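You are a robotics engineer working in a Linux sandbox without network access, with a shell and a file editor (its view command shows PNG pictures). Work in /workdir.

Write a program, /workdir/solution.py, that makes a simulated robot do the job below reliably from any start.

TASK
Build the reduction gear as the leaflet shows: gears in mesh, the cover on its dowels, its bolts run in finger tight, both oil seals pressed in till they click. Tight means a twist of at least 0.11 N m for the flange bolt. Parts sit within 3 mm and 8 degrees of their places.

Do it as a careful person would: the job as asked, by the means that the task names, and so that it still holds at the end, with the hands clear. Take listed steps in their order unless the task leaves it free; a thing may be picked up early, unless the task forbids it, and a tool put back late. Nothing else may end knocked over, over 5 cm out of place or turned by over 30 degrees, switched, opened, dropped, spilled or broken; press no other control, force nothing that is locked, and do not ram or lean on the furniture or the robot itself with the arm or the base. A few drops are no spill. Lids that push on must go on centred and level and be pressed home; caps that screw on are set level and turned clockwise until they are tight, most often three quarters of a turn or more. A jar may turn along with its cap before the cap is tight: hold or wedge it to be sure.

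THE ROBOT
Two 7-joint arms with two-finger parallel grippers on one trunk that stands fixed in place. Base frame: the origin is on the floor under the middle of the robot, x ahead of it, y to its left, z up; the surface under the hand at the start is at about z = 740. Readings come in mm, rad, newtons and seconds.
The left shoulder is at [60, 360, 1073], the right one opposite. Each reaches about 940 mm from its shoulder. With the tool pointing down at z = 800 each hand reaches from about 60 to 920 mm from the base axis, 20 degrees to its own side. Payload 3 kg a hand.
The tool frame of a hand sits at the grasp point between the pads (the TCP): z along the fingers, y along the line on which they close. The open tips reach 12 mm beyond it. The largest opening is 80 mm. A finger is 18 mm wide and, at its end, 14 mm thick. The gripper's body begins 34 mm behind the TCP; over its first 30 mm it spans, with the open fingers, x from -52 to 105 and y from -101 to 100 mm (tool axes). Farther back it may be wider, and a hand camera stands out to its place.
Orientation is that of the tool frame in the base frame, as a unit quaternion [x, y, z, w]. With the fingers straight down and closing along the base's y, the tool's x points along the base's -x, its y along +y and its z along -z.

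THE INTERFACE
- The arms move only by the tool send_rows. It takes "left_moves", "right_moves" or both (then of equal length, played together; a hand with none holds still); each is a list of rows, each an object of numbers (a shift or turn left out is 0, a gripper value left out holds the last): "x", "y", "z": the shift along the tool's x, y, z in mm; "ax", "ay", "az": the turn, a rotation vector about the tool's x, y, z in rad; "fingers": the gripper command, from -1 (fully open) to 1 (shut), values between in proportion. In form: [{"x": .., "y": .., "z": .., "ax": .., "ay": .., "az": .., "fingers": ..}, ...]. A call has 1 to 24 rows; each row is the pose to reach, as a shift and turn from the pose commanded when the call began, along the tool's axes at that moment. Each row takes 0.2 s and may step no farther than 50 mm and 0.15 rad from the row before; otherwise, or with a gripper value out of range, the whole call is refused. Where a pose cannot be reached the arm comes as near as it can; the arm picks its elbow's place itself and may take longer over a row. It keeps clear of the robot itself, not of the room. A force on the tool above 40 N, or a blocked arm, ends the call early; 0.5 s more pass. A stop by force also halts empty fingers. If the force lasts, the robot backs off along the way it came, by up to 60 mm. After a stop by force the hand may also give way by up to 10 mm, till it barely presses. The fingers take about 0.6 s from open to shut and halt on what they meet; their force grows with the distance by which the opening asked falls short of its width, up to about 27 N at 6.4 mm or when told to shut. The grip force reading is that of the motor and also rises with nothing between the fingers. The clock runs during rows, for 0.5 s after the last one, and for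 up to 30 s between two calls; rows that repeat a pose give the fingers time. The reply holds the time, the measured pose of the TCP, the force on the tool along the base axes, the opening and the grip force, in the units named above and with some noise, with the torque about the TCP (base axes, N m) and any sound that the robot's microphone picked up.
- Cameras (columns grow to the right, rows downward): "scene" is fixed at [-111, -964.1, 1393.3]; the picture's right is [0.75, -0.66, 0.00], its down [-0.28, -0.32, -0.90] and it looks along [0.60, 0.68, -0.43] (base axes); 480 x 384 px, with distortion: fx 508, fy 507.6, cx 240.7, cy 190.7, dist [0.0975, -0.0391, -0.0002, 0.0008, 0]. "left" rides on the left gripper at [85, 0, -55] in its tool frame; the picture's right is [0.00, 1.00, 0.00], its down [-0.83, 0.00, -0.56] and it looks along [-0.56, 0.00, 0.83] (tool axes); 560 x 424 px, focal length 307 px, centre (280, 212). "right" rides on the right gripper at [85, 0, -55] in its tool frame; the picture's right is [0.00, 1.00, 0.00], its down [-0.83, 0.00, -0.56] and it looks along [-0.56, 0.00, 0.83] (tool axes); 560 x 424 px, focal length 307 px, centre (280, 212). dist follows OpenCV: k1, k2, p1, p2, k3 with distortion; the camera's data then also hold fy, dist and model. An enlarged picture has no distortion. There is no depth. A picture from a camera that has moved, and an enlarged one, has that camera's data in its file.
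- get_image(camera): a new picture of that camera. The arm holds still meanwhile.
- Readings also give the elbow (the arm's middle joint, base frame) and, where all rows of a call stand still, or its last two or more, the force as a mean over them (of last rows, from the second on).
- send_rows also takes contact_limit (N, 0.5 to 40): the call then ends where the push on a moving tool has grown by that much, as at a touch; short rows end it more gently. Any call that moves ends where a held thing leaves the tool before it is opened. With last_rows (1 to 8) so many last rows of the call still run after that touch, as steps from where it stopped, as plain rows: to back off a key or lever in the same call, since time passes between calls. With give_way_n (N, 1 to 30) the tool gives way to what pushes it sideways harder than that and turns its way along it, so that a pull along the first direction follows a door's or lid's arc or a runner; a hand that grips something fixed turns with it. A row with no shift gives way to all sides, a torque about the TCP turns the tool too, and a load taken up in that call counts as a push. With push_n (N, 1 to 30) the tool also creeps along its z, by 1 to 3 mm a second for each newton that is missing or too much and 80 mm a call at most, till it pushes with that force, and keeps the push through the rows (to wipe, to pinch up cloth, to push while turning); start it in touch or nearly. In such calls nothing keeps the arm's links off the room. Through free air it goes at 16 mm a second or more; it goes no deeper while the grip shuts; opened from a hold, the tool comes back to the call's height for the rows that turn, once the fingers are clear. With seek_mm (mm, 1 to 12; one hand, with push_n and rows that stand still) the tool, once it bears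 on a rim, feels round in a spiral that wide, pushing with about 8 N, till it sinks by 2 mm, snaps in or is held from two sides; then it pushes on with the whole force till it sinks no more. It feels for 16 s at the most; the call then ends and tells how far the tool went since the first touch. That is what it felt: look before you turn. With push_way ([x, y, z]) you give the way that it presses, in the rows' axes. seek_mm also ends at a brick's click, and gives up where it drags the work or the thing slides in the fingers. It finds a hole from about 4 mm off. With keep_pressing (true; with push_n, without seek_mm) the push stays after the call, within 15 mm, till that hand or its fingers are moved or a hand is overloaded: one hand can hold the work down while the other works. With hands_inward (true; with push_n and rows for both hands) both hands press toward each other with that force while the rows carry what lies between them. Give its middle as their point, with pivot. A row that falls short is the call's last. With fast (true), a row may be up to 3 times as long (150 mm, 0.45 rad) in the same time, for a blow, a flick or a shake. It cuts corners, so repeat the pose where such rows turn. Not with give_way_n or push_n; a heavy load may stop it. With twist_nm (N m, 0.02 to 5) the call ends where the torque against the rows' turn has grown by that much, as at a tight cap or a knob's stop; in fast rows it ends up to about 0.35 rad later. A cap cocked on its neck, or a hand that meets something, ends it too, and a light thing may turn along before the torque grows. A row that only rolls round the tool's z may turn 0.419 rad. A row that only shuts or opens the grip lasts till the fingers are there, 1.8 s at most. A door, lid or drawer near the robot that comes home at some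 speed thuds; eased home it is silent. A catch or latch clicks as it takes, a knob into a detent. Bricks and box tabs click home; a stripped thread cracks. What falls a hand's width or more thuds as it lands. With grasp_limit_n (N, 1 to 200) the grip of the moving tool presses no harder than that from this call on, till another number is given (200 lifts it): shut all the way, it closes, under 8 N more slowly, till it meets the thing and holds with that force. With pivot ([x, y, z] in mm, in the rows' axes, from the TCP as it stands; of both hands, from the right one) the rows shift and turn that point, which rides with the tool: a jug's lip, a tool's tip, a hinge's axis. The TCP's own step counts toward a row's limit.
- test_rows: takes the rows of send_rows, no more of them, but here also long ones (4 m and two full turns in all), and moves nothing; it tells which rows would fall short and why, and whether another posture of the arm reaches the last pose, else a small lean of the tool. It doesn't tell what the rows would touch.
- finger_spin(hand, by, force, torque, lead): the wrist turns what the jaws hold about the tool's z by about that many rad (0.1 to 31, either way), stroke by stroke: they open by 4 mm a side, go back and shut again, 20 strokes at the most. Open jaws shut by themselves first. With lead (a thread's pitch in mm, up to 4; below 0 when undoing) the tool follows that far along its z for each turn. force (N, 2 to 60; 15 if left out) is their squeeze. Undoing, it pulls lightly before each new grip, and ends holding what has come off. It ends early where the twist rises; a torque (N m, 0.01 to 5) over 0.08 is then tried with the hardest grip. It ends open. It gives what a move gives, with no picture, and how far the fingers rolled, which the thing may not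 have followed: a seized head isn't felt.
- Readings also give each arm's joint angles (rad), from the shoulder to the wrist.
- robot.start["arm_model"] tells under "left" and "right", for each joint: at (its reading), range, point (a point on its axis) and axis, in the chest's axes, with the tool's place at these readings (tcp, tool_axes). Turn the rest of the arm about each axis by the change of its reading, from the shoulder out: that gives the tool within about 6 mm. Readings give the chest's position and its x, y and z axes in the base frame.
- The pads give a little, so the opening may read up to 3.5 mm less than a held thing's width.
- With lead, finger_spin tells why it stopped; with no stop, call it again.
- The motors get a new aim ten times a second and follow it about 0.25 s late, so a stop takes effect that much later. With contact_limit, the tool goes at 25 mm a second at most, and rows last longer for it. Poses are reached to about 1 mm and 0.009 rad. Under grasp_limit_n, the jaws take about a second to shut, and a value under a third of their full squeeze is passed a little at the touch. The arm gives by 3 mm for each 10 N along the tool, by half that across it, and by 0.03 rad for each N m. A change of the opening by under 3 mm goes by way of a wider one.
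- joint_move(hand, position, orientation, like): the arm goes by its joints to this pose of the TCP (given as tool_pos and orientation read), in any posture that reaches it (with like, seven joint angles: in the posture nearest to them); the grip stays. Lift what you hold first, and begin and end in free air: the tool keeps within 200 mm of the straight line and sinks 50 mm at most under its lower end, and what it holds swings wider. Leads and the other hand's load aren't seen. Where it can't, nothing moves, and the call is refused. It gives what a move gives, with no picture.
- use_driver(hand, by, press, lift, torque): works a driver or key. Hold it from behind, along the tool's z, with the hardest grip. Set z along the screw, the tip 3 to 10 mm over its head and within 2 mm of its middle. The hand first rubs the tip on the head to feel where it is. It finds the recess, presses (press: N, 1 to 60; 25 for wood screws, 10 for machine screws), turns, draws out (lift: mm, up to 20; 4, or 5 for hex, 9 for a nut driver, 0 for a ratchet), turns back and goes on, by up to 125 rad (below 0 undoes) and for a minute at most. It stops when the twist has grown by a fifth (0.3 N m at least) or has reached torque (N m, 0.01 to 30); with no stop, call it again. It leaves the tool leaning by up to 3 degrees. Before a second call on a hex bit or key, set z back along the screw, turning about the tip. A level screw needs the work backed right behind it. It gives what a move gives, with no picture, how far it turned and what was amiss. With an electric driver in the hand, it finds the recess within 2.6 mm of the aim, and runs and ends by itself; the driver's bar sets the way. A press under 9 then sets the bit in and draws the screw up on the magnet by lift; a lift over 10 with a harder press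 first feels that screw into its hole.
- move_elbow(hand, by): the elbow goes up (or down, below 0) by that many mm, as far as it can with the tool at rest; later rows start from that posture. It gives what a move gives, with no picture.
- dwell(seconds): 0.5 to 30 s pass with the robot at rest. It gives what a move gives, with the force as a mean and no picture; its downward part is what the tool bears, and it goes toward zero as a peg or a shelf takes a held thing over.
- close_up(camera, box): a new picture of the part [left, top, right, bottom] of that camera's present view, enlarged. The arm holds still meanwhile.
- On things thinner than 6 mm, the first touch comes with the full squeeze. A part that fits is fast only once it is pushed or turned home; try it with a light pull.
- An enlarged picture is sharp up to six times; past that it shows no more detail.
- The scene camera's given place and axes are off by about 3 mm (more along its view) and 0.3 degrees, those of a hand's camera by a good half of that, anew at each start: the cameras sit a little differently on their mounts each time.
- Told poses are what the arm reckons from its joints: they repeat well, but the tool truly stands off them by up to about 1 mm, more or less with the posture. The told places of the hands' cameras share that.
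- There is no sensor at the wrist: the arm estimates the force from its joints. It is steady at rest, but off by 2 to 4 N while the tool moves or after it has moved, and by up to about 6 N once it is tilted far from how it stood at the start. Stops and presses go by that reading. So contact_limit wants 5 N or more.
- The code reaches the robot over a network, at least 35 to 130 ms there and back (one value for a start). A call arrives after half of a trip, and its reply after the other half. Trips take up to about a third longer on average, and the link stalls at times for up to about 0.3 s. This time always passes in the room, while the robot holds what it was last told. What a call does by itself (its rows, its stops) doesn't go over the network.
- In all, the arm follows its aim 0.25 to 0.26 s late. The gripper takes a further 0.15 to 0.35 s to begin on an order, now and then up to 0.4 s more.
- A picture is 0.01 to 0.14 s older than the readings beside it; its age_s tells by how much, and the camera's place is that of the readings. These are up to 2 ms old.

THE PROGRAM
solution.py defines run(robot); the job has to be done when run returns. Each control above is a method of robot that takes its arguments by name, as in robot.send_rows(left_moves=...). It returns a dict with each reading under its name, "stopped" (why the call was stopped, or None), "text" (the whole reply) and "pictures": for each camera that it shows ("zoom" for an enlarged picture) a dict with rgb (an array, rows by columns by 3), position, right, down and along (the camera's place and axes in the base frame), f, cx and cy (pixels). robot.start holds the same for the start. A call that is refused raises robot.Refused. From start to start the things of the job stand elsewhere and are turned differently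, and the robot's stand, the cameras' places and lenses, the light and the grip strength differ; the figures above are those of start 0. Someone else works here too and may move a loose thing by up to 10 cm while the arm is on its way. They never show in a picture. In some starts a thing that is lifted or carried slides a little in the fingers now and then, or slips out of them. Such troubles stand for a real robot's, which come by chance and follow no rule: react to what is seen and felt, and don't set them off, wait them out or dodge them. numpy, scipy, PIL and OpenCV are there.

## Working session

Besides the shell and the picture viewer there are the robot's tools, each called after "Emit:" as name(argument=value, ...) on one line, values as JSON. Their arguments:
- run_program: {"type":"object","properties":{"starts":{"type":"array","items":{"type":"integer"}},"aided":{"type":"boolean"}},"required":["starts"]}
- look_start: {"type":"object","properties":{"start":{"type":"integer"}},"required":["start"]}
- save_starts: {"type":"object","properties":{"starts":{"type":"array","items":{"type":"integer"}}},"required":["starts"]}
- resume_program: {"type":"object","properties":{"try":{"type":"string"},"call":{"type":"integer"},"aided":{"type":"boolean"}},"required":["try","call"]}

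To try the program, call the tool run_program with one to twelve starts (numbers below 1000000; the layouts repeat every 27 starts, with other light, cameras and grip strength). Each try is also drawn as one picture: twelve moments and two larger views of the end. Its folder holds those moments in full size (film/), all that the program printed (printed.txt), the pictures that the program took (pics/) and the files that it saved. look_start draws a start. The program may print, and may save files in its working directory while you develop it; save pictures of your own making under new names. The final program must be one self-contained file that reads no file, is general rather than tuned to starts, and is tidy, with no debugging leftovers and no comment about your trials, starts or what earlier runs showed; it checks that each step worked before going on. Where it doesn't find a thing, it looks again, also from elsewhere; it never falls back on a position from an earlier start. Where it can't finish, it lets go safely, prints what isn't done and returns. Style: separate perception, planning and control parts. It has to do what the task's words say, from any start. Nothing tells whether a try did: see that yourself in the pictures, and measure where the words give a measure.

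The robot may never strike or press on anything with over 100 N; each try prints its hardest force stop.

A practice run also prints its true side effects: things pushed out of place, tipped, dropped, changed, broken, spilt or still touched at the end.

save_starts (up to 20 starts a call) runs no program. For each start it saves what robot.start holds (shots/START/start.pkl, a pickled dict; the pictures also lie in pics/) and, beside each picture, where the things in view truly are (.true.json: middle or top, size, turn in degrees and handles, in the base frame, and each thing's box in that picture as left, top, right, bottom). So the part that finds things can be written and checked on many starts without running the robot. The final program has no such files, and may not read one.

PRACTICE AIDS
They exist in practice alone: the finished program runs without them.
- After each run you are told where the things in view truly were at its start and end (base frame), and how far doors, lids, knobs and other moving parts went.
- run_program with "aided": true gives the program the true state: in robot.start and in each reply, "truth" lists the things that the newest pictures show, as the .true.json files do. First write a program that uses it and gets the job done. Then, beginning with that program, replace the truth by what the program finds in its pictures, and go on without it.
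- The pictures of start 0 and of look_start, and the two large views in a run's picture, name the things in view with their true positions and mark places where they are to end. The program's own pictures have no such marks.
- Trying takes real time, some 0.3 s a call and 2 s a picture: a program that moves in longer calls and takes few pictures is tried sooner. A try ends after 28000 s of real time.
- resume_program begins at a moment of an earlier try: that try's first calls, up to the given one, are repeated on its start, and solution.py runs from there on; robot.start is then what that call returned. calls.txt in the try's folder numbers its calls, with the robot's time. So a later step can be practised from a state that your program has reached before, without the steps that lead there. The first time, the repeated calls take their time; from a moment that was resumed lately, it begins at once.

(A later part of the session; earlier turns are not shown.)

```bash
cd /workdir; cat src/e_survey.py src/g_control.py
```

```text
# ======================================================================================
# Perception: finding things on the table
# ======================================================================================

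PLAN_LOW, PLAN_HIGH = np.array([460.0, -660.0]), np.array([1100.0, 660.0])


class Plan:
    """The views laid onto a level plane, as one map for each tone. Where any view shows the
    table, nothing else can be."""

    UNSEEN = 0.4

    def __init__(self, views, height, cell, names):
        rim = np.vstack([view.on_plane(view.size * [(0, 0), (0, 1), (1, 0), (1, 1)], height)[:, :2] for view in views])
        xs, ys = (np.arange(low, high, cell) for low, high in zip(np.maximum(rim.min(axis=0), PLAN_LOW),
                                                                   np.minimum(rim.max(axis=0), PLAN_HIGH)))
        self.points = np.stack(np.meshgrid(xs, ys, [height], indexing="ij"), axis=-1)[:, :, 0]
        self.maps = {name: np.full(self.points.shape[:2], -1, np.float32) for name in ("table", *names)}
        for view in views:
            pixels = view.project(self.points)
            seen = sample(view.free_pixels, pixels) > 0.99
            for name, values in self.maps.items():
                np.maximum(values, sample(view.tones[name], pixels), out=values, where=seen)
        bare = self.maps["table"]
        self.maps = {name: np.where(bare < 0, self.UNSEEN, bare if name == "table" else np.minimum(values, 1 - bare))
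                     for name, values in self.maps.items()}


@dataclass
class Pattern:
    """How a thing looks from above, in the plane at that height over the table. Each mark is a
    tone with a test of the thing's own (x, y) that tells where the tone must be."""
    height: float
    marks: list
    reach: float
    yaws: tuple = (0.0,)
    cell: float = 1.0

    def matches(self, views):
        """Poses on the table with their scores, the best first."""
        plan = Plan(views, TABLE + self.height, self.cell, [tone for tone, _ in self.marks])
        steps = span(self.reach, self.cell)
        grid = np.stack(np.meshgrid(steps, steps, indexing="ij"), axis=-1)
        scores = np.ones((len(self.yaws), *plan.points.shape[:2]), np.float32)
        for score, yaw in zip(scores, self.yaws):
            for tone, covers in self.marks:
                kernel = covers(grid @ about_z(yaw)[:2, :2]).astype(np.float32)
                score *= cv2.filter2D(plan.maps[tone], -1, kernel / kernel.sum(), borderType=cv2.BORDER_REPLICATE)
        best = cv2.GaussianBlur(scores.max(axis=0), (0, 0), 1.0)
        peaks = np.argwhere((best > 0.3) & (best == cv2.dilate(best, np.ones((15, 15)))))
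        found = [Fit(upright((*plan.points[i, j, :2], TABLE), self.yaws[scores[:, i, j].argmax()]), float(best[i, j]))
                 for i, j in peaks]
        return sorted(found, key=lambda fit: -fit.score)


def band(block, inner, outer):
    return lambda xy: (block.outside(xy) >= inner) & (block.outside(xy) <= outer)


def strip(x_range, y_range):
    return lambda xy: ((xy[..., 0] > x_range[0]) & (xy[..., 0] < x_range[1])
                       & (np.abs(xy[..., 1]) >= y_range[0]) & (np.abs(xy[..., 1]) < y_range[1]))


def ring_pattern(height, tone, radii, ground, ground_radii):
    centre = disc(0, 0)
    return Pattern(height, [(tone, band(centre, *radii)), (ground, band(centre, *ground_radii))], ground_radii[1])


def slab_pattern(block, tone):
    x, y = block.half
    marks = [(tone, band(block, -9, -1)), ("table", band(block, 2, 8)), ("table", strip((-x, x), (y + 2, y + 9)))]
    return Pattern(block.top, marks, np.hypot(x, y) + 9, tuple(span(90, 3)[1:]), 2.5)


PATTERNS = {
    BEARING: ring_pattern(6, "grey", (8, 15.5), "table", (20, 24)),
    GEAR: ring_pattern(8, "grey", (13, 26), "table", (32, 37)),
    SEAL: ring_pattern(7, "red", (7.5, 12.5), "table", (17, 21)),
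    SLEEVE: ring_pattern(12, "brass", (6.5, 8.5), "table", (16, 21)),
    COVER: ring_pattern(73, "brass", (0, 4.5), "grey", (8, 12)),
    FIXTURE: slab_pattern(FIXTURE.blocks[0], "copper"),
    **{rack: slab_pattern(rack.blocks[0], "cream") for rack in RACKS},
    LEAFLET: Pattern(0, [("thing", strip((2, 30), (0, 205))), ("table", strip((-12, -3), (0, 205))),
                         ("table", strip((-10, 6), (216, 236)))], 240, tuple(span(45, 3)), 3.0)}


def spot(views, shape, least=0.7):
    """Where small things of that shape show in any one of the views, the surest first."""
    matches = sorted((fit for view in views for fit in PATTERNS[shape].matches([view])), key=lambda fit: -fit.score)
    found = []
    for fit in matches:
        if fit.score > least and all(apart(fit.frame[:3, 3], other.frame[:3, 3]) > 1.6 * shape.radius for other in found):
            found.append(fit)
    return found


def find_base(views):
    """The pose of the housing's base, roughly, or None."""
    for plate in PATTERNS[FIXTURE].matches(views)[:1]:
        view = min(views, key=lambda view: apart(view.eye, plate.frame[:3, 3]))
        guesses = spun(shifted(plate.frame, BASE_HEIGHT * UP), (0, 180))
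        fits = [best_fit([view], BASE, spun(guess, span(4, 2)), level_shifts(14, 2), 2,
                         Belief(guess, (9, 9, 1), (0.2, 0.2, 5))) for guess in guesses]
        best = max(fits, key=lambda fit: fit.score)
        if best.score > 0.5:
            return upright((*best.frame[:2, 3], TABLE + BASE_HEIGHT), yaw_of(best.frame))
    return None


def find_racks(views):
    """The poses of the racks that show, by kind; the y axis of each points to the robot's left."""
    found = {}
    for rack in RACKS:
        for fit in PATTERNS[rack].matches(views):
            taken = [other.blocks[0].outside(apply(inverse(frame), fit.frame[:3, 3])[:2]) < 10 for other, frame in found.items()]
            if fit.score > 0.5 and not any(taken):
                found[rack] = fit.frame
                break
    return found


def find_leaflet(views, base):
    behind = [fit for fit in PATTERNS[LEAFLET].matches(views) if fit.frame[0, 3] > base[0, 3] + 70]
    return behind[0].frame if behind else None


def find_cover(views):
    """The cover's pose, from its brass plug and its bosses, or None."""
    for plug in spot(views, COVER)[:2]:
        view = min(views, key=lambda view: apart(view.eye, plug.frame[:3, 3]))
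        belief = Belief(plug.frame, (5, 5, 1), (0.3, 0.3, 1000), pivot=UP * COVER.height)
        fit = best_fit([view], COVER, spun(plug.frame, range(0, 360, 3)), level_shifts(4, 2), 2, belief, tries=4)
        if fit.score > 0.4:
            return fit.frame
    return None


def match_flats(view, shape, frame, others=()):
    """Teeth look the same after each pitch: turns the pose by as many as make its hexagon fit."""
    if shape not in FLATS:
        return frame
    belief = Belief(frame, (0.2, 0.2, 0.2), (0.01, 0.01, 1000), UP * FLATS[shape].height)
    flats = best_fit([view], FLATS[shape], spun(frame, range(0, 60, 3)), level_shifts(0, 1), 0.5, belief, others)
    pitches = np.arange(TEETH[shape]) * 360 / TEETH[shape]
    return frame @ upright((0, 0, 0), pitches[np.argmin(np.abs(wrap(yaw_of(frame) + pitches - yaw_of(flats.frame), 60)))])


def fit_standing(view, shape, frame):
    """Fits a part that stands upright near the pose, seen from straight above."""
    belief = Belief(frame, (8, 8, 0.4), (0.3, 0.3, 1000 if shape.period else 0.01), pivot=UP * shape.height)
    yaws = span(4, 1) if shape is COVER else np.arange(0, max(shape.period, 1), 2.0)
    coarse = best_fit([view], shape, spun(frame, yaws[::2]), level_shifts(8, 1), 1, belief, tries=4)
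    frame = upright(apply(coarse.frame, belief.pivot) - belief.pivot, yaw_of(coarse.frame))
    fine = best_fit([view], shape, spun(frame, yaws), level_shifts(0.5 if shape.period else 1.5, 0.5), 0.5, belief)
    return max(coarse, fine, key=lambda fit: fit.score)


def find_fallen(view, before, excused, shape, places):
    """Those of the places where something of about that size has turned up since the earlier view.
    excused holds the corners of the things that are known to have come or gone."""
    mask = np.float32(view.changes(before) * view.tones[{SLEEVE: "brass", SEAL: "red"}.get(shape, "grey")])
    pixels, found = view.project(places), []
    for corners in excused:
        cv2.fillConvexPoly(mask, cv2.convexHull(np.round(view.project(corners)).astype(np.int32)), 0)
    blur = 0.55 * shape.size * view.scale(view.on_plane(view.centre, TABLE))
    density = cv2.GaussianBlur(cv2.morphologyEx(mask, cv2.MORPH_OPEN, np.ones((2, 2))), (0, 0), blur)
    for row, column in np.argwhere((density > 0.04) & (density == cv2.dilate(density, np.ones((21, 21))))):
        in_line = places[np.abs(pixels - (column, row)).max(axis=1) < 2]
        if len(in_line):
            found.append(Fit(pose(in_line[in_line[:, 2].argmax()] - shape.middle), density[row, column]))
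    return found


def fallen_attitudes(shape):
    """Rotations near one of which a part comes to rest: upright, leaning or lying."""
    if shape is COVER:
        return [about_z(yaw) for yaw in range(0, 360, 15)]
    counts = {0: 1, 28: 6, 56: 10, 84: 12, 112: 12 * (shape.slim and shape not in REVERSIBLE)}
    return [swing(UP, turn((0, np.radians(tilt), 0)) @ UP @ about_z(angle))
            for tilt, count in counts.items() for angle in np.linspace(0, 360, count, endpoint=False)]


def fit_stray(views, shape, guess, credit):
    """Fits a part in two close views. It rests near the guess, but at any height and maybe in any
    attitude; credit tells of a pose how well the part could rest in it, from 0 to 1."""
    middle, fits = apply(guess, shape.middle), []
    shifts = np.vstack([level_shifts(min(8 + shape.size / 3, 21), 3) + height * UP for height in span(24, 3)])
    yaws = span(7, 3.5) if shape.rough.period else [0]
    tilts = np.array([turned(frame, turn(np.radians(tilt)), shape.middle) for frame in spun(np.eye(4), yaws)
                      for tilt in level_shifts(18, np.clip(180 / shape.size, 4.5, 9))])

    def polished(frame):
        frame = refine(views, shape.rough, frame, Belief(frame, (5,) * 3, (10,) * 3, shape.middle)).frame
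        rolls = spun(frame, range(0, int(shape.period), 6)) if shape.slim and shape.period else [frame]
        fit = max((refine(views, shape, roll, Belief(roll, (2,) * 3, (4,) * 3, shape.middle), reaches=(4, 3, 2, 2))
                   for roll in rolls), key=lambda fit: fit.score)
        return Fit(fit.frame, fit.score * credit(fit.frame))

    for rotation in [guess[:3, :3], *fallen_attitudes(shape)]:
        belief = Belief(pose(middle - rotation @ shape.middle, rotation), (15,) * 3, (20,) * 3, shape.middle)
        fit = best_fit(views, shape.rough, belief.frame @ tilts, shifts, 3, belief)
        fits.append(Fit(fit.frame, fit.score * credit(fit.frame)))
        if fits[0].score > 0.6:
            break
    fits.sort(key=lambda fit: -fit.score)
    best = max((polished(fit.frame) for fit in fits[:4] if fit.score > fits[0].score - 0.12), key=lambda fit: fit.score)
    if shape in REVERSIBLE and best.frame[:3, 2] @ (guess[:3, 2] - (0.5, 0, 0)) < 0:
        best.frame = best.frame @ pose(shape.height * UP, turn((np.pi, 0, 0)))
    return best


def settle(views, shape, frame, floor):
    """Pictures tell heights less well than places: a part that about rests on a level top at the
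    height floor is taken to do so."""
    rest = shape.resting(np.array([*apply(frame, shape.middle)[:2], floor]), frame)
    if np.linalg.norm(apply(rest, shape.skin) - apply(frame, shape.skin), axis=1).max() > 5:
        return frame
    belief = Belief(rest, (3, 3, 0.05), (0.05, 0.05, 5 if lies(frame) or shape.period else 0.01), shape.middle)
    return refine(views, shape, rest, belief, reaches=(4, 3, 2)).frame


def fit_held(view, shape, held, grip_height, spin):
    """Fits a part between the fingers: where it was gripped, unless the picture clearly shows that
    it slid down or swung about the pads. spin is how far its yaw may be off; held and the result
    are in the tool's frame."""
    frame, closing = view.tool @ held, view.tool[:3, 1]
    pivot, axes = UP * grip_height, np.array([np.cross(closing, UP), closing, UP]).T
    spins, spin = (span(spin, 2), spin) if shape.period else ([0], 0.01)
    still = refine([view], shape, frame, Belief(frame, (0.2, 0.4, 0.4), (0.5, 0.3, spin), pivot, axes), reaches=(4, 3, 2, 2, 2))
    swung = [turned(guess, turn(closing * np.radians(tilt)), apply(frame, pivot))
             for tilt in span(9, 1.5) for guess in spun(frame, spins)]
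    slid = best_fit([view], shape, swung, np.outer(range(-8, 3), UP), 1, Belief(frame, (0.7, 0.4, 3), (1, 4, spin), pivot, axes))
    fit = slid if slid.score > still.score + 0.06 else still
    return Fit(inverse(view.tool) @ fit.frame, fit.score)


def fit_seated(view, shape, frame, heights, others):
    """Fits a part on the axis of the pose, at one of the heights over it and at any yaw."""
    yaws = span(6 if shape.period > 60 else shape.period / 2, 2)
    belief = Belief(frame, (0.2, 0.2, 5), (1, 1, 100 if shape.period else 0.01))
    fit = best_fit([view], shape, spun(frame, yaws), np.outer(heights, UP), 1, belief, others)
    return fit if shape is GEAR else Fit(match_flats(view, shape, fit.frame, others), fit.score)


def fit_bolt(view, frame, others):
    """Fits the head of a bolt that is run in some way from the pose; returns the pose under it."""
    head = UP * 65
    belief = Belief(frame, (0.5, 0.5, 5), (0.3, 0.3, 100), head)
    fit = best_fit([view], BOLT, spun(frame, span(30, 3)), np.outer(range(-8, 3), UP), 1, belief, others)
    return Fit(upright(apply(fit.frame, head) - head, yaw_of(fit.frame)), fit.score)


# ======================================================================================
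# Control
# ======================================================================================

ROW_KEYS = ("x", "y", "z", "ax", "ay", "az")
ROWS_A_CALL = 24
ROW_TURN_RAD = 0.13
TOUCH_N = 6.0
FULL_GRIP_N = 200.0
OUT_OF_REACH = "out of reach"
PLAIN_POSTURE = [0.0, 0.3, 0.0, 2.1, 0.0, 0.7, -2.6]


class Trouble(Exception):
    """Something did not go as planned."""


@dataclass
class Load:
    """A part between the fingers: its pose in the tool's frame, and the opening that holds it."""
    shape: Shape
    held: np.ndarray
    grip: Grip
    gap: float

    @property
    def points(self):
        return apply(self.held, self.shape.skin)


class Hand:
    """One arm with its gripper and its camera. tool is where the hand reads that it is, and aim
    is the pose from which the next rows are counted. Both are told as the camera's data tell
    them, which stand off the arm's own readings by offset. base is the pose of the housing's base
    as this hand sees it, and sounds collects all that is heard."""

    def __init__(self, robot, sign, sounds):
        self.robot, self.sign, self.sounds = robot, sign, sounds
        self.side = "left" if sign == LEFT else "right"
        self.correction, self.offset = np.eye(4), np.zeros(3)
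        self.base, self.load = None, None
        self.read(robot.start)

    def call(self, control, **arguments):
        try:
            reply = getattr(self.robot, control)(**arguments)
        except self.robot.Refused as refusal:
            raise Trouble(f"{control} was refused: {refusal}") from refusal
        for line in reply["text"].splitlines():
            if line.startswith("heard"):
                self.sounds += re.findall("[a-z]+", line)[1:]
        return reply

    def read(self, reply, aim=None, share=1.0):
        """Takes in a reply. The joints stick a little, so that share of what the tool fell short
        of its aim is made up for in the next move."""
        rotation = Rotation.from_quat(reply[f"{self.side}_orientation"]).as_matrix()
        self.tool = pose(reply[f"{self.side}_tool_pos"] + self.offset, rotation)
        self.joints = reply[f"{self.side}_joint angles"]
        self.gap = float(reply[f"{self.side}_finger_gap"])
        if aim is None or np.linalg.norm(turn_of(aim[:3, :3] @ rotation.T)) > 0.012:
            aim = self.tool
        self.aim = shifted(aim, share * (self.tool[:3, 3] - aim[:3, 3]))
        if self.load is not None and self.gap < self.load.gap - 3:
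            lost, self.load = self.load, None
            raise Trouble(f"the {lost.shape.name} slipped out of the fingers")

    @property
    def place(self):
        return self.tool[:3, 3]

    @property
    def winding(self):
        """How far the upper arm or the forearm has rolled from the plain posture; 1 is far."""
        return max(abs(self.joints[2]) / 1.4, abs(self.joints[4]) / 2.3)

    def rows_through(self, goals, step):
        """Poses that lead through the goals in straight lines."""
        rows, last = [], self.aim
        for goal in goals:
            shift, twist = goal[:3, 3] - last[:3, 3], turn_of(goal[:3, :3] @ last[:3, :3].T)
            count = int(max(np.linalg.norm(shift) / step, np.linalg.norm(twist) / ROW_TURN_RAD)) + 1
            for share in np.arange(1, count + 1) / count:
                rows.append(pose(last[:3, 3] + share * shift, turn(share * twist) @ last[:3, :3]))
            last = goal
        return rows

    def send(self, frames, gap=None, **options):
        steps = [inverse(self.aim) @ frame for frame in frames]
        rows = [dict(zip(ROW_KEYS, map(float, [*step[:3, 3], *turn_of(step[:3, :3])]))) for step in steps]
        if gap is not None:
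            rows = [dict(row, fingers=float(1 - gap / 40)) for row in rows]
        return self.call("send_rows", **{f"{self.side}_moves": rows}, **options)

    def move(self, *goals, step=40.0, rest=1, gap=None, **options):
        """Goes through the goals; returns why it was stopped, or None."""
        frames = self.rows_through(goals, step) + [goals[-1]] * rest
        for first in range(0, len(frames), ROWS_A_CALL):
            chunk = frames[first:first + ROWS_A_CALL]
            reply = self.send(chunk, gap, **options)
            stopped = reply["stopped"] or (OUT_OF_REACH if OUT_OF_REACH in reply["text"] else None)
            self.read(reply, chunk[-1], 1.0 if stopped else 0.6)
            if stopped:
                return stopped
        return None

    def nudge(self, by, **options):
        return self.move(shifted(self.aim, by), **options)

    def lower(self, goal, stages=(0.0,), limit=TOUCH_N):
        """Feels its way down to the pose by way of those heights over it; returns how high it stays."""
        for height in stages:
            if self.move(shifted(goal, height * UP), contact_limit=limit, step=5):
                break
        return self.place[2] - goal[2, 3]

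    def push_down(self, force):
        way = self.aim[:3, :3].T @ -UP
        self.read(self.send([self.aim] * 8, push_n=force, push_way=way.tolist()))

    def swing_to(self, goal):
        """Goes to the pose by the joints, and arrives in the plain posture."""
        self.read(self.call("joint_move", hand=self.side, position=(goal[:3, 3] - self.offset).tolist(),
                            orientation=Rotation.from_matrix(goal[:3, :3]).as_quat().tolist(), like=PLAIN_POSTURE))

    def set_gap(self, gap, force=FULL_GRIP_N):
        self.load = None
        self.read(self.send([self.aim], gap, grasp_limit_n=force), self.aim, 0.0)

    def look(self, points=None):
        """Takes a picture, enlarged to the points if there are any."""
        if points is None:
            picture = self.call("get_image", camera=self.side)["pictures"][self.side]
        else:
            box = picture_box(self.tool @ CAMERA_MOUNT @ self.correction, points)
            picture = self.call("close_up", camera=self.side, box=box)["pictures"]["zoom"]
        view = View(picture, self.correction, self.gap)
        drift = view.tool[:3, 3] - self.place
        self.tool, self.aim, self.offset = view.tool, shifted(self.aim, drift), self.offset + drift
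        return view
```

```bash
cd /workdir; cat src/f_plan.py
```

```text
# ======================================================================================
# Planning
# ======================================================================================

LEFT, RIGHT = 1.0, -1.0
OPEN = 80.0
FINGERS_DOWN = np.diag([-1.0, 1.0, -1.0])
SHOULDER = np.array([60.0, 360.0, 1073.0])
UPPER_ARM, FOREARM, FOREARM_KINK_RAD = 326.6, 392.8, 0.21
WRIST_BACK, WRIST_ASIDE = 207.0, 88.0
EASY_REACH, FULL_REACH = 695.0, 714.0
BODY_BOXES = (((-22, -101, -100), (22, 101, -34)), ((-52, -20, -95), (-22, 20, -55)),
              ((62, -24, -80), (105, 24, -36)), ((22, -14, -105), (80, 14, -68)))
FLAT_ALLOWANCE = 4.0
TRAVEL_CLEARANCE = 14.0


def attitude(azimuth, lean):
    """The tool's rotation with its camera toward the azimuth, and the fingers leaning that way."""
    return about_z(azimuth - 180) @ turn((0, np.radians(lean), 0)) @ FINGERS_DOWN


def azimuth_of(tool, sign):
    """The azimuth as the wrist of that side (1 left, -1 right) is wound up for it."""
    return 60 * sign + wrap(heading(tool[:3, 1]) + 90 - 60 * sign)


def lean_of(tool):
    return float(np.degrees(np.arctan2(tool[2, 0], -tool[2, 2])))


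def aimed_at(point, distance, azimuth, lean):
    """The tool pose whose camera has the point in the middle of its picture."""
    rotation = attitude(azimuth, lean)
    return pose(point - rotation @ (CAMERA_MOUNT[:3, 3] + distance * CAMERA_MOUNT[:3, 2]), rotation)


def resting_pose(sign):
    return pose((620, 410 * sign, TABLE + 200), attitude(15 * sign, 5))


def bearing_from_shoulder(point, sign):
    return heading(point - SHOULDER * (1, sign, 1))


def wrist_place(tool, sign):
    """Where the wrist has to be for that pose, seen from the shoulder."""
    flange = tool[:3, 3] - WRIST_BACK * tool[:3, 2] - SHOULDER * (1, sign, 1)
    return flange - WRIST_ASIDE * unit(flange - (flange @ tool[:3, 2]) * tool[:3, 2])


def stretch(tool, sign):
    return float(np.linalg.norm(wrist_place(tool, sign)))


def wrist_bend(tool, sign):
    """How far the hand is bent away from the forearm's line; below 0 where it is bent backward."""
    wrist = wrist_place(tool, sign)
    length = np.linalg.norm(wrist)
    at_wrist = np.arccos(np.clip((FOREARM ** 2 + length ** 2 - UPPER_ARM ** 2) / (2 * FOREARM * length), -1, 1))
    aside = unit(np.cross(UP, wrist))
    forearm = turn(aside * (at_wrist + FOREARM_KINK_RAD)) @ unit(wrist)
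    down, across = tool[:3, 2] @ np.cross(aside, forearm), abs(tool[:3, 2] @ aside)
    bend = np.degrees(np.arccos(np.clip(tool[:3, 2] @ forearm, -1, 1)))
    return float(bend if down > -0.5 * across else -bend)


def within_reach(tool, sign, reach=EASY_REACH + 10):
    """The pose, drawn toward the shoulder as far as the arm needs."""
    while stretch(tool, sign) > reach:
        tool = shifted(tool, -0.5 * level(bearing_from_shoulder(tool[:3, 3], sign)))
    return tool


def box_skin(low, high, step):
    axes = [np.linspace(a, b, int((b - a) / step) + 2) for a, b in zip(low, high)]
    points = np.stack(np.meshgrid(*axes), axis=-1).reshape(-1, 3)
    return points[((points == low) | (points == high))[:, :2].any(axis=1) | (points[:, 2] == high[2])]


@lru_cache(maxsize=None)
def hand_points(gap):
    return np.vstack([box_skin(*box, 3.5) for box in finger_boxes(gap)] + [box_skin(*box, 6.0) for box in BODY_BOXES])


@dataclass(eq=False)
class Thing:
    """A part or a piece of furniture, where it is believed to be. A stray one is not known to
    stand where it was laid out: it may rest on anything, at any tilt. misses holds the poses of
    the tool in which it could not be taken."""
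    kind: object
    frame: np.ndarray
    rack: object = None
    stray: bool = False
    misses: list = field(default_factory=list)

    @property
    def foot(self):
        return self.frame[:3, 3]

    @property
    def middle(self):
        return apply(self.frame, self.kind.middle)

    def room(self):
        """The blocks that it takes up, and their frame."""
        if not lies(self.frame):
            return self.kind.blocks, self.frame
        run, rise = np.hypot(*self.frame[:2, 2]), self.frame[2, 2]
        blocks = [Block((run * (high - low) / 2, wide * radius), 0, tall * radius + max(rise * low, rise * high), (run * (low + high) / 2, 0))
                  for radius, low, high in self.kind.sections for wide, tall in ((1.0, 0.5), (0.6, 1.0))]
        return blocks, upright(self.foot, heading(self.frame[:3, 2]))

    def doubt(self, tool):
        """The cost of trying again much as in a miss."""
        return sum(60 * np.exp(-np.sum((turn_of(step[:3, :3]) / 0.4) ** 2 + (step[:3, 3] / 4) ** 2))
                   for step in (inverse(miss) @ tool for miss in self.misses))


class Scene:
    """All that stands on the table, as room to keep out of. The heights of the table and of the
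    furniture are known well, so they may count as lower by an allowance."""

    def __init__(self, things):
        self.blocks = [(block, frame, inverse(frame), isinstance(thing.kind, Furniture))
                       for thing in things for blocks, frame in [thing.room()] for block in blocks]
        self.corners = np.reshape([apply(frame, corners_of(*block.bounds)) for block, frame, *_ in self.blocks], (-1, 8, 3))
        self.low, self.high = self.corners.min(axis=1), self.corners.max(axis=1)

    def clearance(self, points, enough, allowance=FLAT_ALLOWANCE, table=True):
        """The least distance of the points from anything, up to enough."""
        low, high = points.min(axis=0) - enough, points.max(axis=0) + enough
        least = min(enough, points[:, 2].min() - TABLE + allowance) if table else enough
        for index in np.flatnonzero((self.high > low).all(axis=1) & (self.low < high)[:, :2].all(axis=1)):
            block, _, to_block, flat = self.blocks[index]
            near = points[points[:, 2] < self.high[index, 2] + least] + flat * allowance * UP
            least = block.distance(apply(to_block, near)).min(initial=least)
        return float(least)

    def tops(self, places):
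        """The places, each at the height of the table or of what stands there."""
        points = np.array(places, float) * (1, 1, 0) + TABLE * UP
        for (block, _, to_block, _), top in zip(self.blocks, self.high[:, 2]):
            points[(block.outside(apply(to_block, points)[:, :2]) < 0) & (points[:, 2] < top), 2] = top
        return points

    def raised(self, tool, points, clearance):
        """The pose, lifted till the points, which ride with it, are that clear of everything."""
        while self.clearance(apply(tool, points), clearance) < clearance:
            tool = shifted(tool, 4 * UP)
        return tool

    def strain(self, tool, gap, sign):
        """How awkward the pose is for the arm and how tight for the hand; infinite if it won't do."""
        reach = stretch(tool, sign)
        swivel = sign * (azimuth_of(tool, sign) - bearing_from_shoulder(tool[:3, 3], sign))
        if reach > FULL_REACH or not -32 < swivel < 205 or tool[2, 2] > -0.5:
            return np.inf
        points, bend = apply(tool, hand_points(gap)), wrist_bend(tool, sign)
        room = self.clearance(points, 7.0) if bend > -27 else 0.0
        if room < 1.0 or (room < FLAT_ALLOWANCE and self.clearance(points, 1.0, allowance=1.5) < 1.0):
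            return np.inf
        across = max(-sign * tool[1, 3], 0)
        return ((7 - room) ** 2 + (max(reach - EASY_REACH, 0) / 4) ** 2 + (min(bend - 5, 0) / 4) ** 2
                + ((swivel - 15) / 45) ** 2 + (across / 50) ** 2)

    def route(self, start, goal, points, sign, floor):
        """Poses that lead up from start, over all that is in the way, and down to goal. On the way
        the points, which ride with the tool, stay above the height floor."""
        ends = np.array([(*tool[:2, 3], azimuth_of(tool, sign), lean_of(tool)) for tool in (start, goal)])
        count = int(np.abs((ends[1] - ends[0]) / (12, 12, 6, 6)).max()) + 2
        way = [pose((x, y, 0), attitude(azimuth, lean)) for x, y, azimuth, lean in np.linspace(*ends, count)]
        height = max(start[2, 3], goal[2, 3], floor - apply(way[0], points)[:, 2].min())
        for tool in way:
            height = self.raised(shifted(tool, height * UP), points[::2], TRAVEL_CLEARANCE)[2, 3]
        legs = int(np.abs(ends[1, 2:] - ends[0, 2:]).max() / 45) + 1
        tops = [start, *(way[leg * count // legs] for leg in range(1, legs)), goal]
        return [within_reach(shifted(tool, (height - tool[2, 3]) * UP), sign, FULL_REACH) for tool in tops] + [goal]


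@dataclass(frozen=True)
class Grip:
    """How the fingers hold a part, told as if it stood upright: their lean, the height of their
    lowest point over its foot, how far ahead of the TCP its axis is, and its width there. Flats or
    teeth ask for azimuths of phase plus a multiple of pitch, counted from the part's yaw. They
    come to the part wider than it by spare; to let go they open by slack, with the part higher than
    usual by early."""
    lean: float
    height: float
    ahead: float
    width: float
    phase: float = 0.0
    pitch: float = 6.0
    spare: float = 9.0
    slack: float = 4.0
    early: float = 0.0
    roll: float = 0.0

    @property
    def along(self):
        """The height of the TCP over the part's foot."""
        return self.height + tip_reach(self.lean)

    @property
    def centre(self):
        """The point of the part's axis that lies between the pads."""
        return self.along * UP

    @property
    def opening(self):
        return float(min(self.width + self.spare, OPEN))

    @property
    def loose(self):
        return float(self.width + self.slack)

    def tool(self, frame, azimuth):
        local = pose(self.along * UP - self.ahead * level(azimuth), attitude(azimuth, self.lean))
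        return pose(frame[:3, 3], swing(UP, frame[:3, 2])) @ local

    def azimuths(self, frame):
        """A lying part can be taken only from its upper side, or aside of that by roll."""
        if lies(frame):
            return wrap(heading(frame[:3, 2]) + 180 * (self.lean < 0) + span(self.roll, 11))
        return wrap(yaw_of(frame) + self.phase + np.arange(0, 359.9, self.pitch))


class EndGrip(Grip):
    """A grip on the two ends of a lying part; its height counts from the part's axis."""

    @property
    def centre(self):
        return self.width / 2 * UP

    def tool(self, frame, azimuth):
        axis, side = frame[:3, 2], unit(np.cross(frame[:3, 2], UP))
        across = pose(apply(frame, self.centre), np.array([side, axis, np.cross(side, axis)]).T)
        return across @ super().tool(np.eye(4), azimuth)

    def azimuths(self, frame):
        return 0, 180


def tip_reach(lean):
    """How far below the TCP the lowest corner of the fingertips is at that lean."""
    return 12 * np.cos(np.radians(lean)) + 9 * abs(np.sin(np.radians(lean)))


def side_grip(lean, at, width, sink, **options):
    """A grip across a lying part, at that distance from its foot, with the lowest corner of the
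    fingertips below its axis by sink."""
    side, slant = np.sign(lean), abs(abs(lean) - 90)
    along = at - 4 * side * np.sin(np.radians(slant))
    return Grip(lean, along - tip_reach(lean), side * (tip_reach(slant) - sink), width, **options)


@dataclass
class Move:
    """A way to bring a part to the pose target: the arm, the grip and the tool's pose to pick it.
    A detour ends on the table; a shove has no grip, and starts with the shut fingers at pick."""
    strain: float
    part: Thing
    sign: float
    grip: Grip
    pick: np.ndarray
    target: np.ndarray
    detour: bool = False


def ways_to_pick(scene, parts, grip, sign, limit):
    """Each way to take one of the parts with that grip: its strain, the part, the azimuth and the tool's pose."""
    tools = [(part, azimuth, grip.tool(part.frame, azimuth)) for part in parts for azimuth in grip.azimuths(part.frame)]
    ways = [(scene.strain(tool, grip.opening, sign) + part.doubt(tool), part, azimuth, tool) for part, azimuth, tool in tools]
    return [way for way in ways if way[0] < limit]


def plan_move(things, parts, foot, yaws, grips, signs, limit):
    """The least awkward way to stand one of the parts at foot, or None. yaws holds the yaws that
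    it may have there and the cost of each, or is None where any will do; limit is for the pick."""
    here, circle, best = Scene(things), span(180, 4), None
    for (rank, grip), sign in product(enumerate(grips), signs):
        if best is not None and best.strain < 3 * rank + 4:
            break
        picks = ways_to_pick(here, parts, grip, sign, limit)
        end = upright(foot + grip.early * UP, 0 if yaws is None else yaws[0][0])
        there = Scene([thing for thing in things if [thing] != parts] + [Thing(parts[0].kind, end)])
        strains = [min(there.strain(grip.tool(end, azimuth), grip.loose + 2, sign), 1e4) for azimuth in circle if picks]
        for strain, part, azimuth, tool in picks:
            free = yaws is None or lies(part.frame)
            places, costs = (circle, 0.0) if free else (wrap(azimuth + yaws[0] - yaw_of(part.frame)), yaws[1])
            totals = strain + np.interp(places, circle, strains) + costs + 3 * rank
            if totals.min() < (200 if best is None else best.strain):
                target = grip.tool(end, places[totals.argmin()]) @ inverse(tool) @ part.frame
                best = Move(totals.min(), part, sign, grip, tool, target)
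    return best


def free_stops(things, part, twists):
    """Poses in which the part could rest on the table, well clear of all else; the nearest first."""
    scene, shape = Scene([thing for thing in things if thing is not part]), part.kind
    places = [np.array([x, y, TABLE]) for x in range(610, 836, 45) for y in range(-405, 406, 45)]
    for place, twist in product(sorted(places, key=lambda place: apart(place, part.foot)), twists):
        stop = shape.resting(place, upright(place, twist) @ part.frame)
        if scene.clearance(apply(stop, shape.skin), 24, table=False) == 24:
            yield stop


def plan_detour(things, part, grips, serves, signs):
    """A move of the part to a place on the table, or None; serves tells whether it is of use there."""
    others, here = [thing for thing in things if thing is not part], Scene(things)
    picks = [(strain + cost, sign, grip, tool) for (cost, grip), sign in product(grips, signs)
             for strain, _, _, tool in ways_to_pick(here, [part], grip, sign, 120)]
    picks = sorted(picks, key=lambda pick: pick[0])[:20]
    twists = sorted(span(180, 20)[1:] if lies(part.frame) else span(50, 25), key=abs)
    for stop in islice(free_stops(things, part, twists), len(picks) and 30 * len(twists)):
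        there, change = Scene(others + [Thing(part.kind, stop)]), stop @ inverse(part.frame)
        moves = [Move(strain + there.strain(change @ tool, grip.loose + 2, sign), part, sign, grip, tool, stop, True)
                 for strain, sign, grip, tool in picks if strain < picks[0][0] + 20]
        best = min(moves, key=lambda move: move.strain)
        if best.strain < picks[0][0] + 50 and serves(others, Thing(part.kind, stop)):
            return best
    return None


def plan_shove(things, part, grips, signs):
    """A level push that gets the part to where one of the grips has room, or None. A ring that
    stands on its rim is pushed so high that it tips over."""
    shape, others = part.kind, [thing for thing in things if thing is not part]
    here, around, own = Scene(things), Scene(others), Scene([part])
    core = apply(part.frame, shape.middle + 0.9 * (shape.skin - shape.middle))[::3]
    on_rim = lies(part.frame) and not shape.slim
    floor = part.middle[2] if on_rim else apply(part.frame, shape.skin)[:, 2].min()
    room = min(around.clearance(core, 2, table=False), 2) - 0.5

    def starts(angle, sign):
        for quarter, lean, aside, rise in product(range(4), (5, 20, 35), (0, -7, 7), (2, 5, 9)):
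            tips = Grip(lean, floor + rise - part.middle[2], 12 * np.sin(np.radians(lean)), 0)
            tool = tips.tool(pose(part.middle + aside * level(angle + 90)), angle + 90 * quarter)
            while (gap := own.clearance(apply(tool, hand_points(0)), 4, table=False)) < 3.9:
                tool = shifted(tool, -max(4 - gap, 1) * level(angle))
            yield here.strain(tool, 0, sign) + part.doubt(tool) + abs(aside) + rise, sign, tool

    def serves(moved):
        there = Scene(others + [moved])
        return any(ways_to_pick(there, [moved], grip, sign, 50) for cost, grip in grips if cost < 10 for sign in (LEFT, RIGHT))

    fallback = None
    for length, angle in product((16, 32, 48, 64), heading(part.frame[:3, 2]) + np.arange(0, 360, 30)):
        steps = [share * length * level(angle) for share in (0.25, 0.5, 0.75, 1)]
        moved = Thing(shape, shifted(part.frame, steps[-1]))
        if not 570 < moved.middle[0] < max(part.middle[0], 850) or any(around.clearance(core + step, 2, table=False) < room for step in steps):
            continue
        useful = serves(moved)
        if useful or fallback is None or length <= 32:
            ways = sorted((start for sign in signs for start in starts(angle, sign) if start[0] < 90), key=lambda start: start[0])
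            moves = (Move(strain, part, sign, None, tool, moved.frame) for strain, sign, tool in ways
                     if all(around.strain(shifted(tool, step + 4 * level(angle)), 0, sign) < 90 for step in steps))
            move = next(moves, None)
            if move and useful:
                return move
            fallback = move or fallback
    return fallback


def mesh_error(mate, shape, foot, yaws):
    """How far, in degrees of a tooth's pitch of 360, a wheel at foot is out of mesh with its mate."""
    toward = heading(mate.foot - foot)
    return wrap(TEETH[shape] * (toward - yaws) + TEETH[mate.kind] * (toward + 180 - yaw_of(mate.frame)) - 180)


def plan_stance(things, feet, grips, gap, sweep=(0.0,)):
    """The least awkward arm, grip and azimuth for work on a fitted part, or None. The hand must
    have room with the part's foot at each of the feet, and turned by each angle of the sweep."""
    scene, circle, best, least = Scene(things), span(180, 5)[1:], None, np.inf
    for (rank, grip), sign in product(enumerate(grips), (LEFT, RIGHT)):
        strains = np.max([[scene.strain(grip.tool(pose(foot), azimuth), gap, sign) for azimuth in circle]
                          for foot in feet], axis=0)
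        worst = np.max([np.roll(strains, -round(angle / 5)) for angle in sweep], axis=0) + 3 * rank
        if worst.min() < least:
            best, least = (sign, grip, circle[worst.argmin()]), worst.min()
    return best


# ======================================================================================
# Planning: the leaflet
# ======================================================================================

@dataclass
class Seat:
    """A part's place in the gear, and how it gets there. The heights are those of the part's foot
    over the base's face: where it comes to rest, where the hand lets go, and where it first meets
    its seat. guide names the fitted part that leads it there, and mate the one whose teeth it meets."""
    name: str
    shape: Shape
    at: tuple
    home: float
    release: float
    entry: float
    guide: str = None
    mate: str = None


FLOOR = -POCKET_DEPTH
LONG_TOP, SHORT_TOP = FLOOR + OUTPUT_SHAFT.height, FLOOR + SHORT_PINION.height
BOLT_TIGHT, BOLT_PITCH = -6.0, 1.25
SEATS = [
    *[Seat(f"lower {axis} bearing", BEARING, AXES[axis], FLOOR, -3, 0) for axis in ("middle", "output", "input")],
    *[Seat(f"{hole} dowel", DOWEL, at, -14, -10, 0) for hole, at in DOWEL_HOLES.items()],
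    Seat("middle shaft", SHORT_PINION, AXES["middle"], FLOOR, -4, 5, "lower middle bearing"),
    Seat("output shaft", OUTPUT_SHAFT, AXES["output"], FLOOR, -4, 5, "lower output bearing"),
    Seat("lower gear", GEAR, AXES["output"], 7.5, 14.5, LONG_TOP, "output shaft", "middle shaft"),
    Seat("upper gear", GEAR, AXES["middle"], 22.5, 25.5, SHORT_TOP, "middle shaft"),
    Seat("sleeve", SLEEVE, AXES["output"], 22.5, 37.5, LONG_TOP, "output shaft"),
    Seat("input shaft", LONG_PINION, AXES["input"], FLOOR, -4, 7, "lower input bearing", "upper gear"),
    Seat("upper middle bearing", BEARING, AXES["middle"], 37.5, 41.5, SHORT_TOP, "middle shaft"),
    *[Seat(f"upper {axis} bearing", BEARING, AXES[axis], 37.5, 47.5, LONG_TOP, f"{axis} shaft") for axis in ("output", "input")],
    Seat("cover", COVER, AXES["middle"], 0, 1, LONG_TOP),
    *[Seat(f"{hole} bolt", BOLT, at, 0, 0.5, 52, "cover") for hole, at in BOLT_HOLES.items()],
    *[Seat(f"{axis} seal", SEAL, AXES[axis], 56.5, 61.5, LONG_TOP, f"{axis} shaft") for axis in ("output", "input")],
]
NEEDED = Counter(seat.shape for seat in SEATS)

GRIPS = {
    BEARING: [Grip(lean, 4, 0, 32) for lean in (15, 22)],
    DOWEL: [Grip(lean, 14, -2, 8) for lean in (18, 26)],
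    SHORT_PINION: [Grip(lean, 41, -2, 12) for lean in (16, 24)],
    OUTPUT_SHAFT: [Grip(lean, 62, 0, 12) for lean in (16, 24)],
    LONG_PINION: [Grip(lean, 62, 0, 12) for lean in (16, 24)],
    GEAR: [Grip(lean, 2, ahead, 55.3, 90 + 180 / GEAR_TEETH, 360 / GEAR_TEETH)
           for lean, ahead in ((22, 0), (32, 4), (38, 5), (44, 5))],
    SLEEVE: [Grip(lean, height, 0, 17.8) for lean, height in ((20, 4), (30, 4), (20, 7), (28, 7))],
    COVER: [Grip(lean, height, 0, 28) for lean, height in ((20, 57), (26, 57), (20, 60), (26, 62))],
    BOLT: [Grip(lean, 61.5, 0, 13, 90, 60) for lean in (10, 20, 28)],
    SEAL: [Grip(lean, 4, 0, 26) for lean in (15, 25)],
}
# For a lying part: where along it the fingers may take it, with its width there.
SIDE_HOLDS = {
    DOWEL: ((14, 8), (21, 8), (7, 8)),
    SHORT_PINION: ((48.5, 12),),
    OUTPUT_SHAFT: ((36, 12), (55, 12), (76, 12)),
    LONG_PINION: ((54, 12), (76, 12), (16, 16.2)),
    SLEEVE: ((7.5, 17.8),),
    BOLT: ((42, 7.4), (26, 7.4), (10, 7.4)),
}
# Grips so aslant from the side of a lying part's head that the hand can tip it upright.
RAISING_GRIPS = {
    DOWEL: [side_grip(-40, 21, 8, 4.2, early=5)],
    SHORT_PINION: [side_grip(-51, 48.5, 12, 4.5, spare=13)],
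    OUTPUT_SHAFT: [side_grip(-42, 74, 12, 5)],
    LONG_PINION: [side_grip(-47, 74, 12, 5.5)],
    SLEEVE: [side_grip(-40, 7.5, 17.8, 7, early=10)],
    BOLT: [side_grip(-40, 43, 7.4, 6, spare=19, slack=15, early=36)],
}


def grips_to_shift(part):
    """The grips that will do to put the part elsewhere on the table, each with a cost."""
    shape = part.kind
    if lies(part.frame):
        sides = [(3 + 2 * rank + cost + 2 * (9 - spare) + roll / 3, side_grip(lean, at, width, sink, spare=spare, roll=roll))
                 for rank, (at, width) in enumerate(SIDE_HOLDS.get(shape, ())) for sink, cost in ((4, 0), (1.5, 18))
                 for lean in (-86, 94, -76, 104, -65, 115, -52, 128) for spare, roll in ((9, 0), (5, 0), (7, 22))]
        ends = [(cost + abs(ahead) + 2 * (9 - spare), EndGrip(lean, -sink, ahead + 9 * np.sin(np.radians(lean)), shape.height, spare=spare))
                for sink, cost in ((3.5, 0), (1, 14)) for lean in (5, 20, 35) for ahead in (0, 6, -6) for spare in (9, 5)]
        return sides + (ends if shape.slim and shape.height + 9 <= OPEN else [])
    plain = GRIPS[shape]
    others = [replace(plain[0], lean=lean, height=plain[0].height + rise, spare=spare)
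              for rise, spare, lean in product((0, 2), (9, 5), (5, 20, 35, 50, -15))]
    return [(rank / 2, grip) for rank, grip in enumerate(plain + others)]


def seat_yaws(seat, base, fitted):
    """The yaws that the part may have in its seat, with the cost of each; None if any will do."""
    if seat.shape is COVER:
        return np.array([yaw_of(base)]), np.zeros(1)
    if seat.shape is not GEAR and seat.mate is None:
        return None
    yaws = np.arange(0, 360, 0.25)
    costs = np.zeros(len(yaws))
    if seat.shape is GEAR:
        guide = fitted[seat.guide]
        costs += (wrap(yaws - yaw_of(guide.frame) - HEX_CORNER[guide.kind], 60) / 0.8) ** 2
    if seat.mate is not None:
        costs += (mesh_error(fitted[seat.mate], seat.shape, apply(base, (*seat.at, 0)), yaws) / 10) ** 2
    return yaws[costs < 30], costs[costs < 30]


def plan_step(things, loose, parts, foot, yaws, signs=(LEFT, RIGHT)):
    """The next move toward having one of the parts at foot, or None: straight there if that can be
    done, else to a handier place first. Failing that, a loose thing in the way is put aside, or
    the part is pushed into the open."""
    def direct(things, parts, signs=(LEFT, RIGHT), limit=None):
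        if lies(parts[0].frame):
            return plan_move(things, parts, foot, yaws, RAISING_GRIPS.get(parts[0].kind, ()), signs, limit or 22)
        return plan_move(things, parts, foot, yaws, GRIPS[parts[0].kind], signs, limit or 60)

    def handy(others, stop):
        return direct(others + [stop], [stop], limit=16) is not None

    def out_of_the_way(others, stop):
        return min(apart(stop.foot, part.foot) for part in parts) > 200 and direct(others + [stop], parts) is not None

    move = direct(things, parts, signs)
    for part in parts:
        move = move or plan_detour(things, part, grips_to_shift(part), handy, signs)
    move = move or direct(things, parts, signs, 120)
    if move is None and parts[0].stray:
        move = plan_detour(things, parts[0], grips_to_shift(parts[0]), lambda _, stop: apart(stop.foot, parts[0].foot) > 40, signs)
    for other in loose:
        near = other not in parts and any(apart(other.foot, part.foot) < 200 for part in parts)
        if move is None and near and direct([thing for thing in things if thing is not other], parts):
            move = plan_detour(things, other, grips_to_shift(other), out_of_the_way, signs)
    return move or plan_shove(things, parts[0], grips_to_shift(parts[0]), signs)
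```

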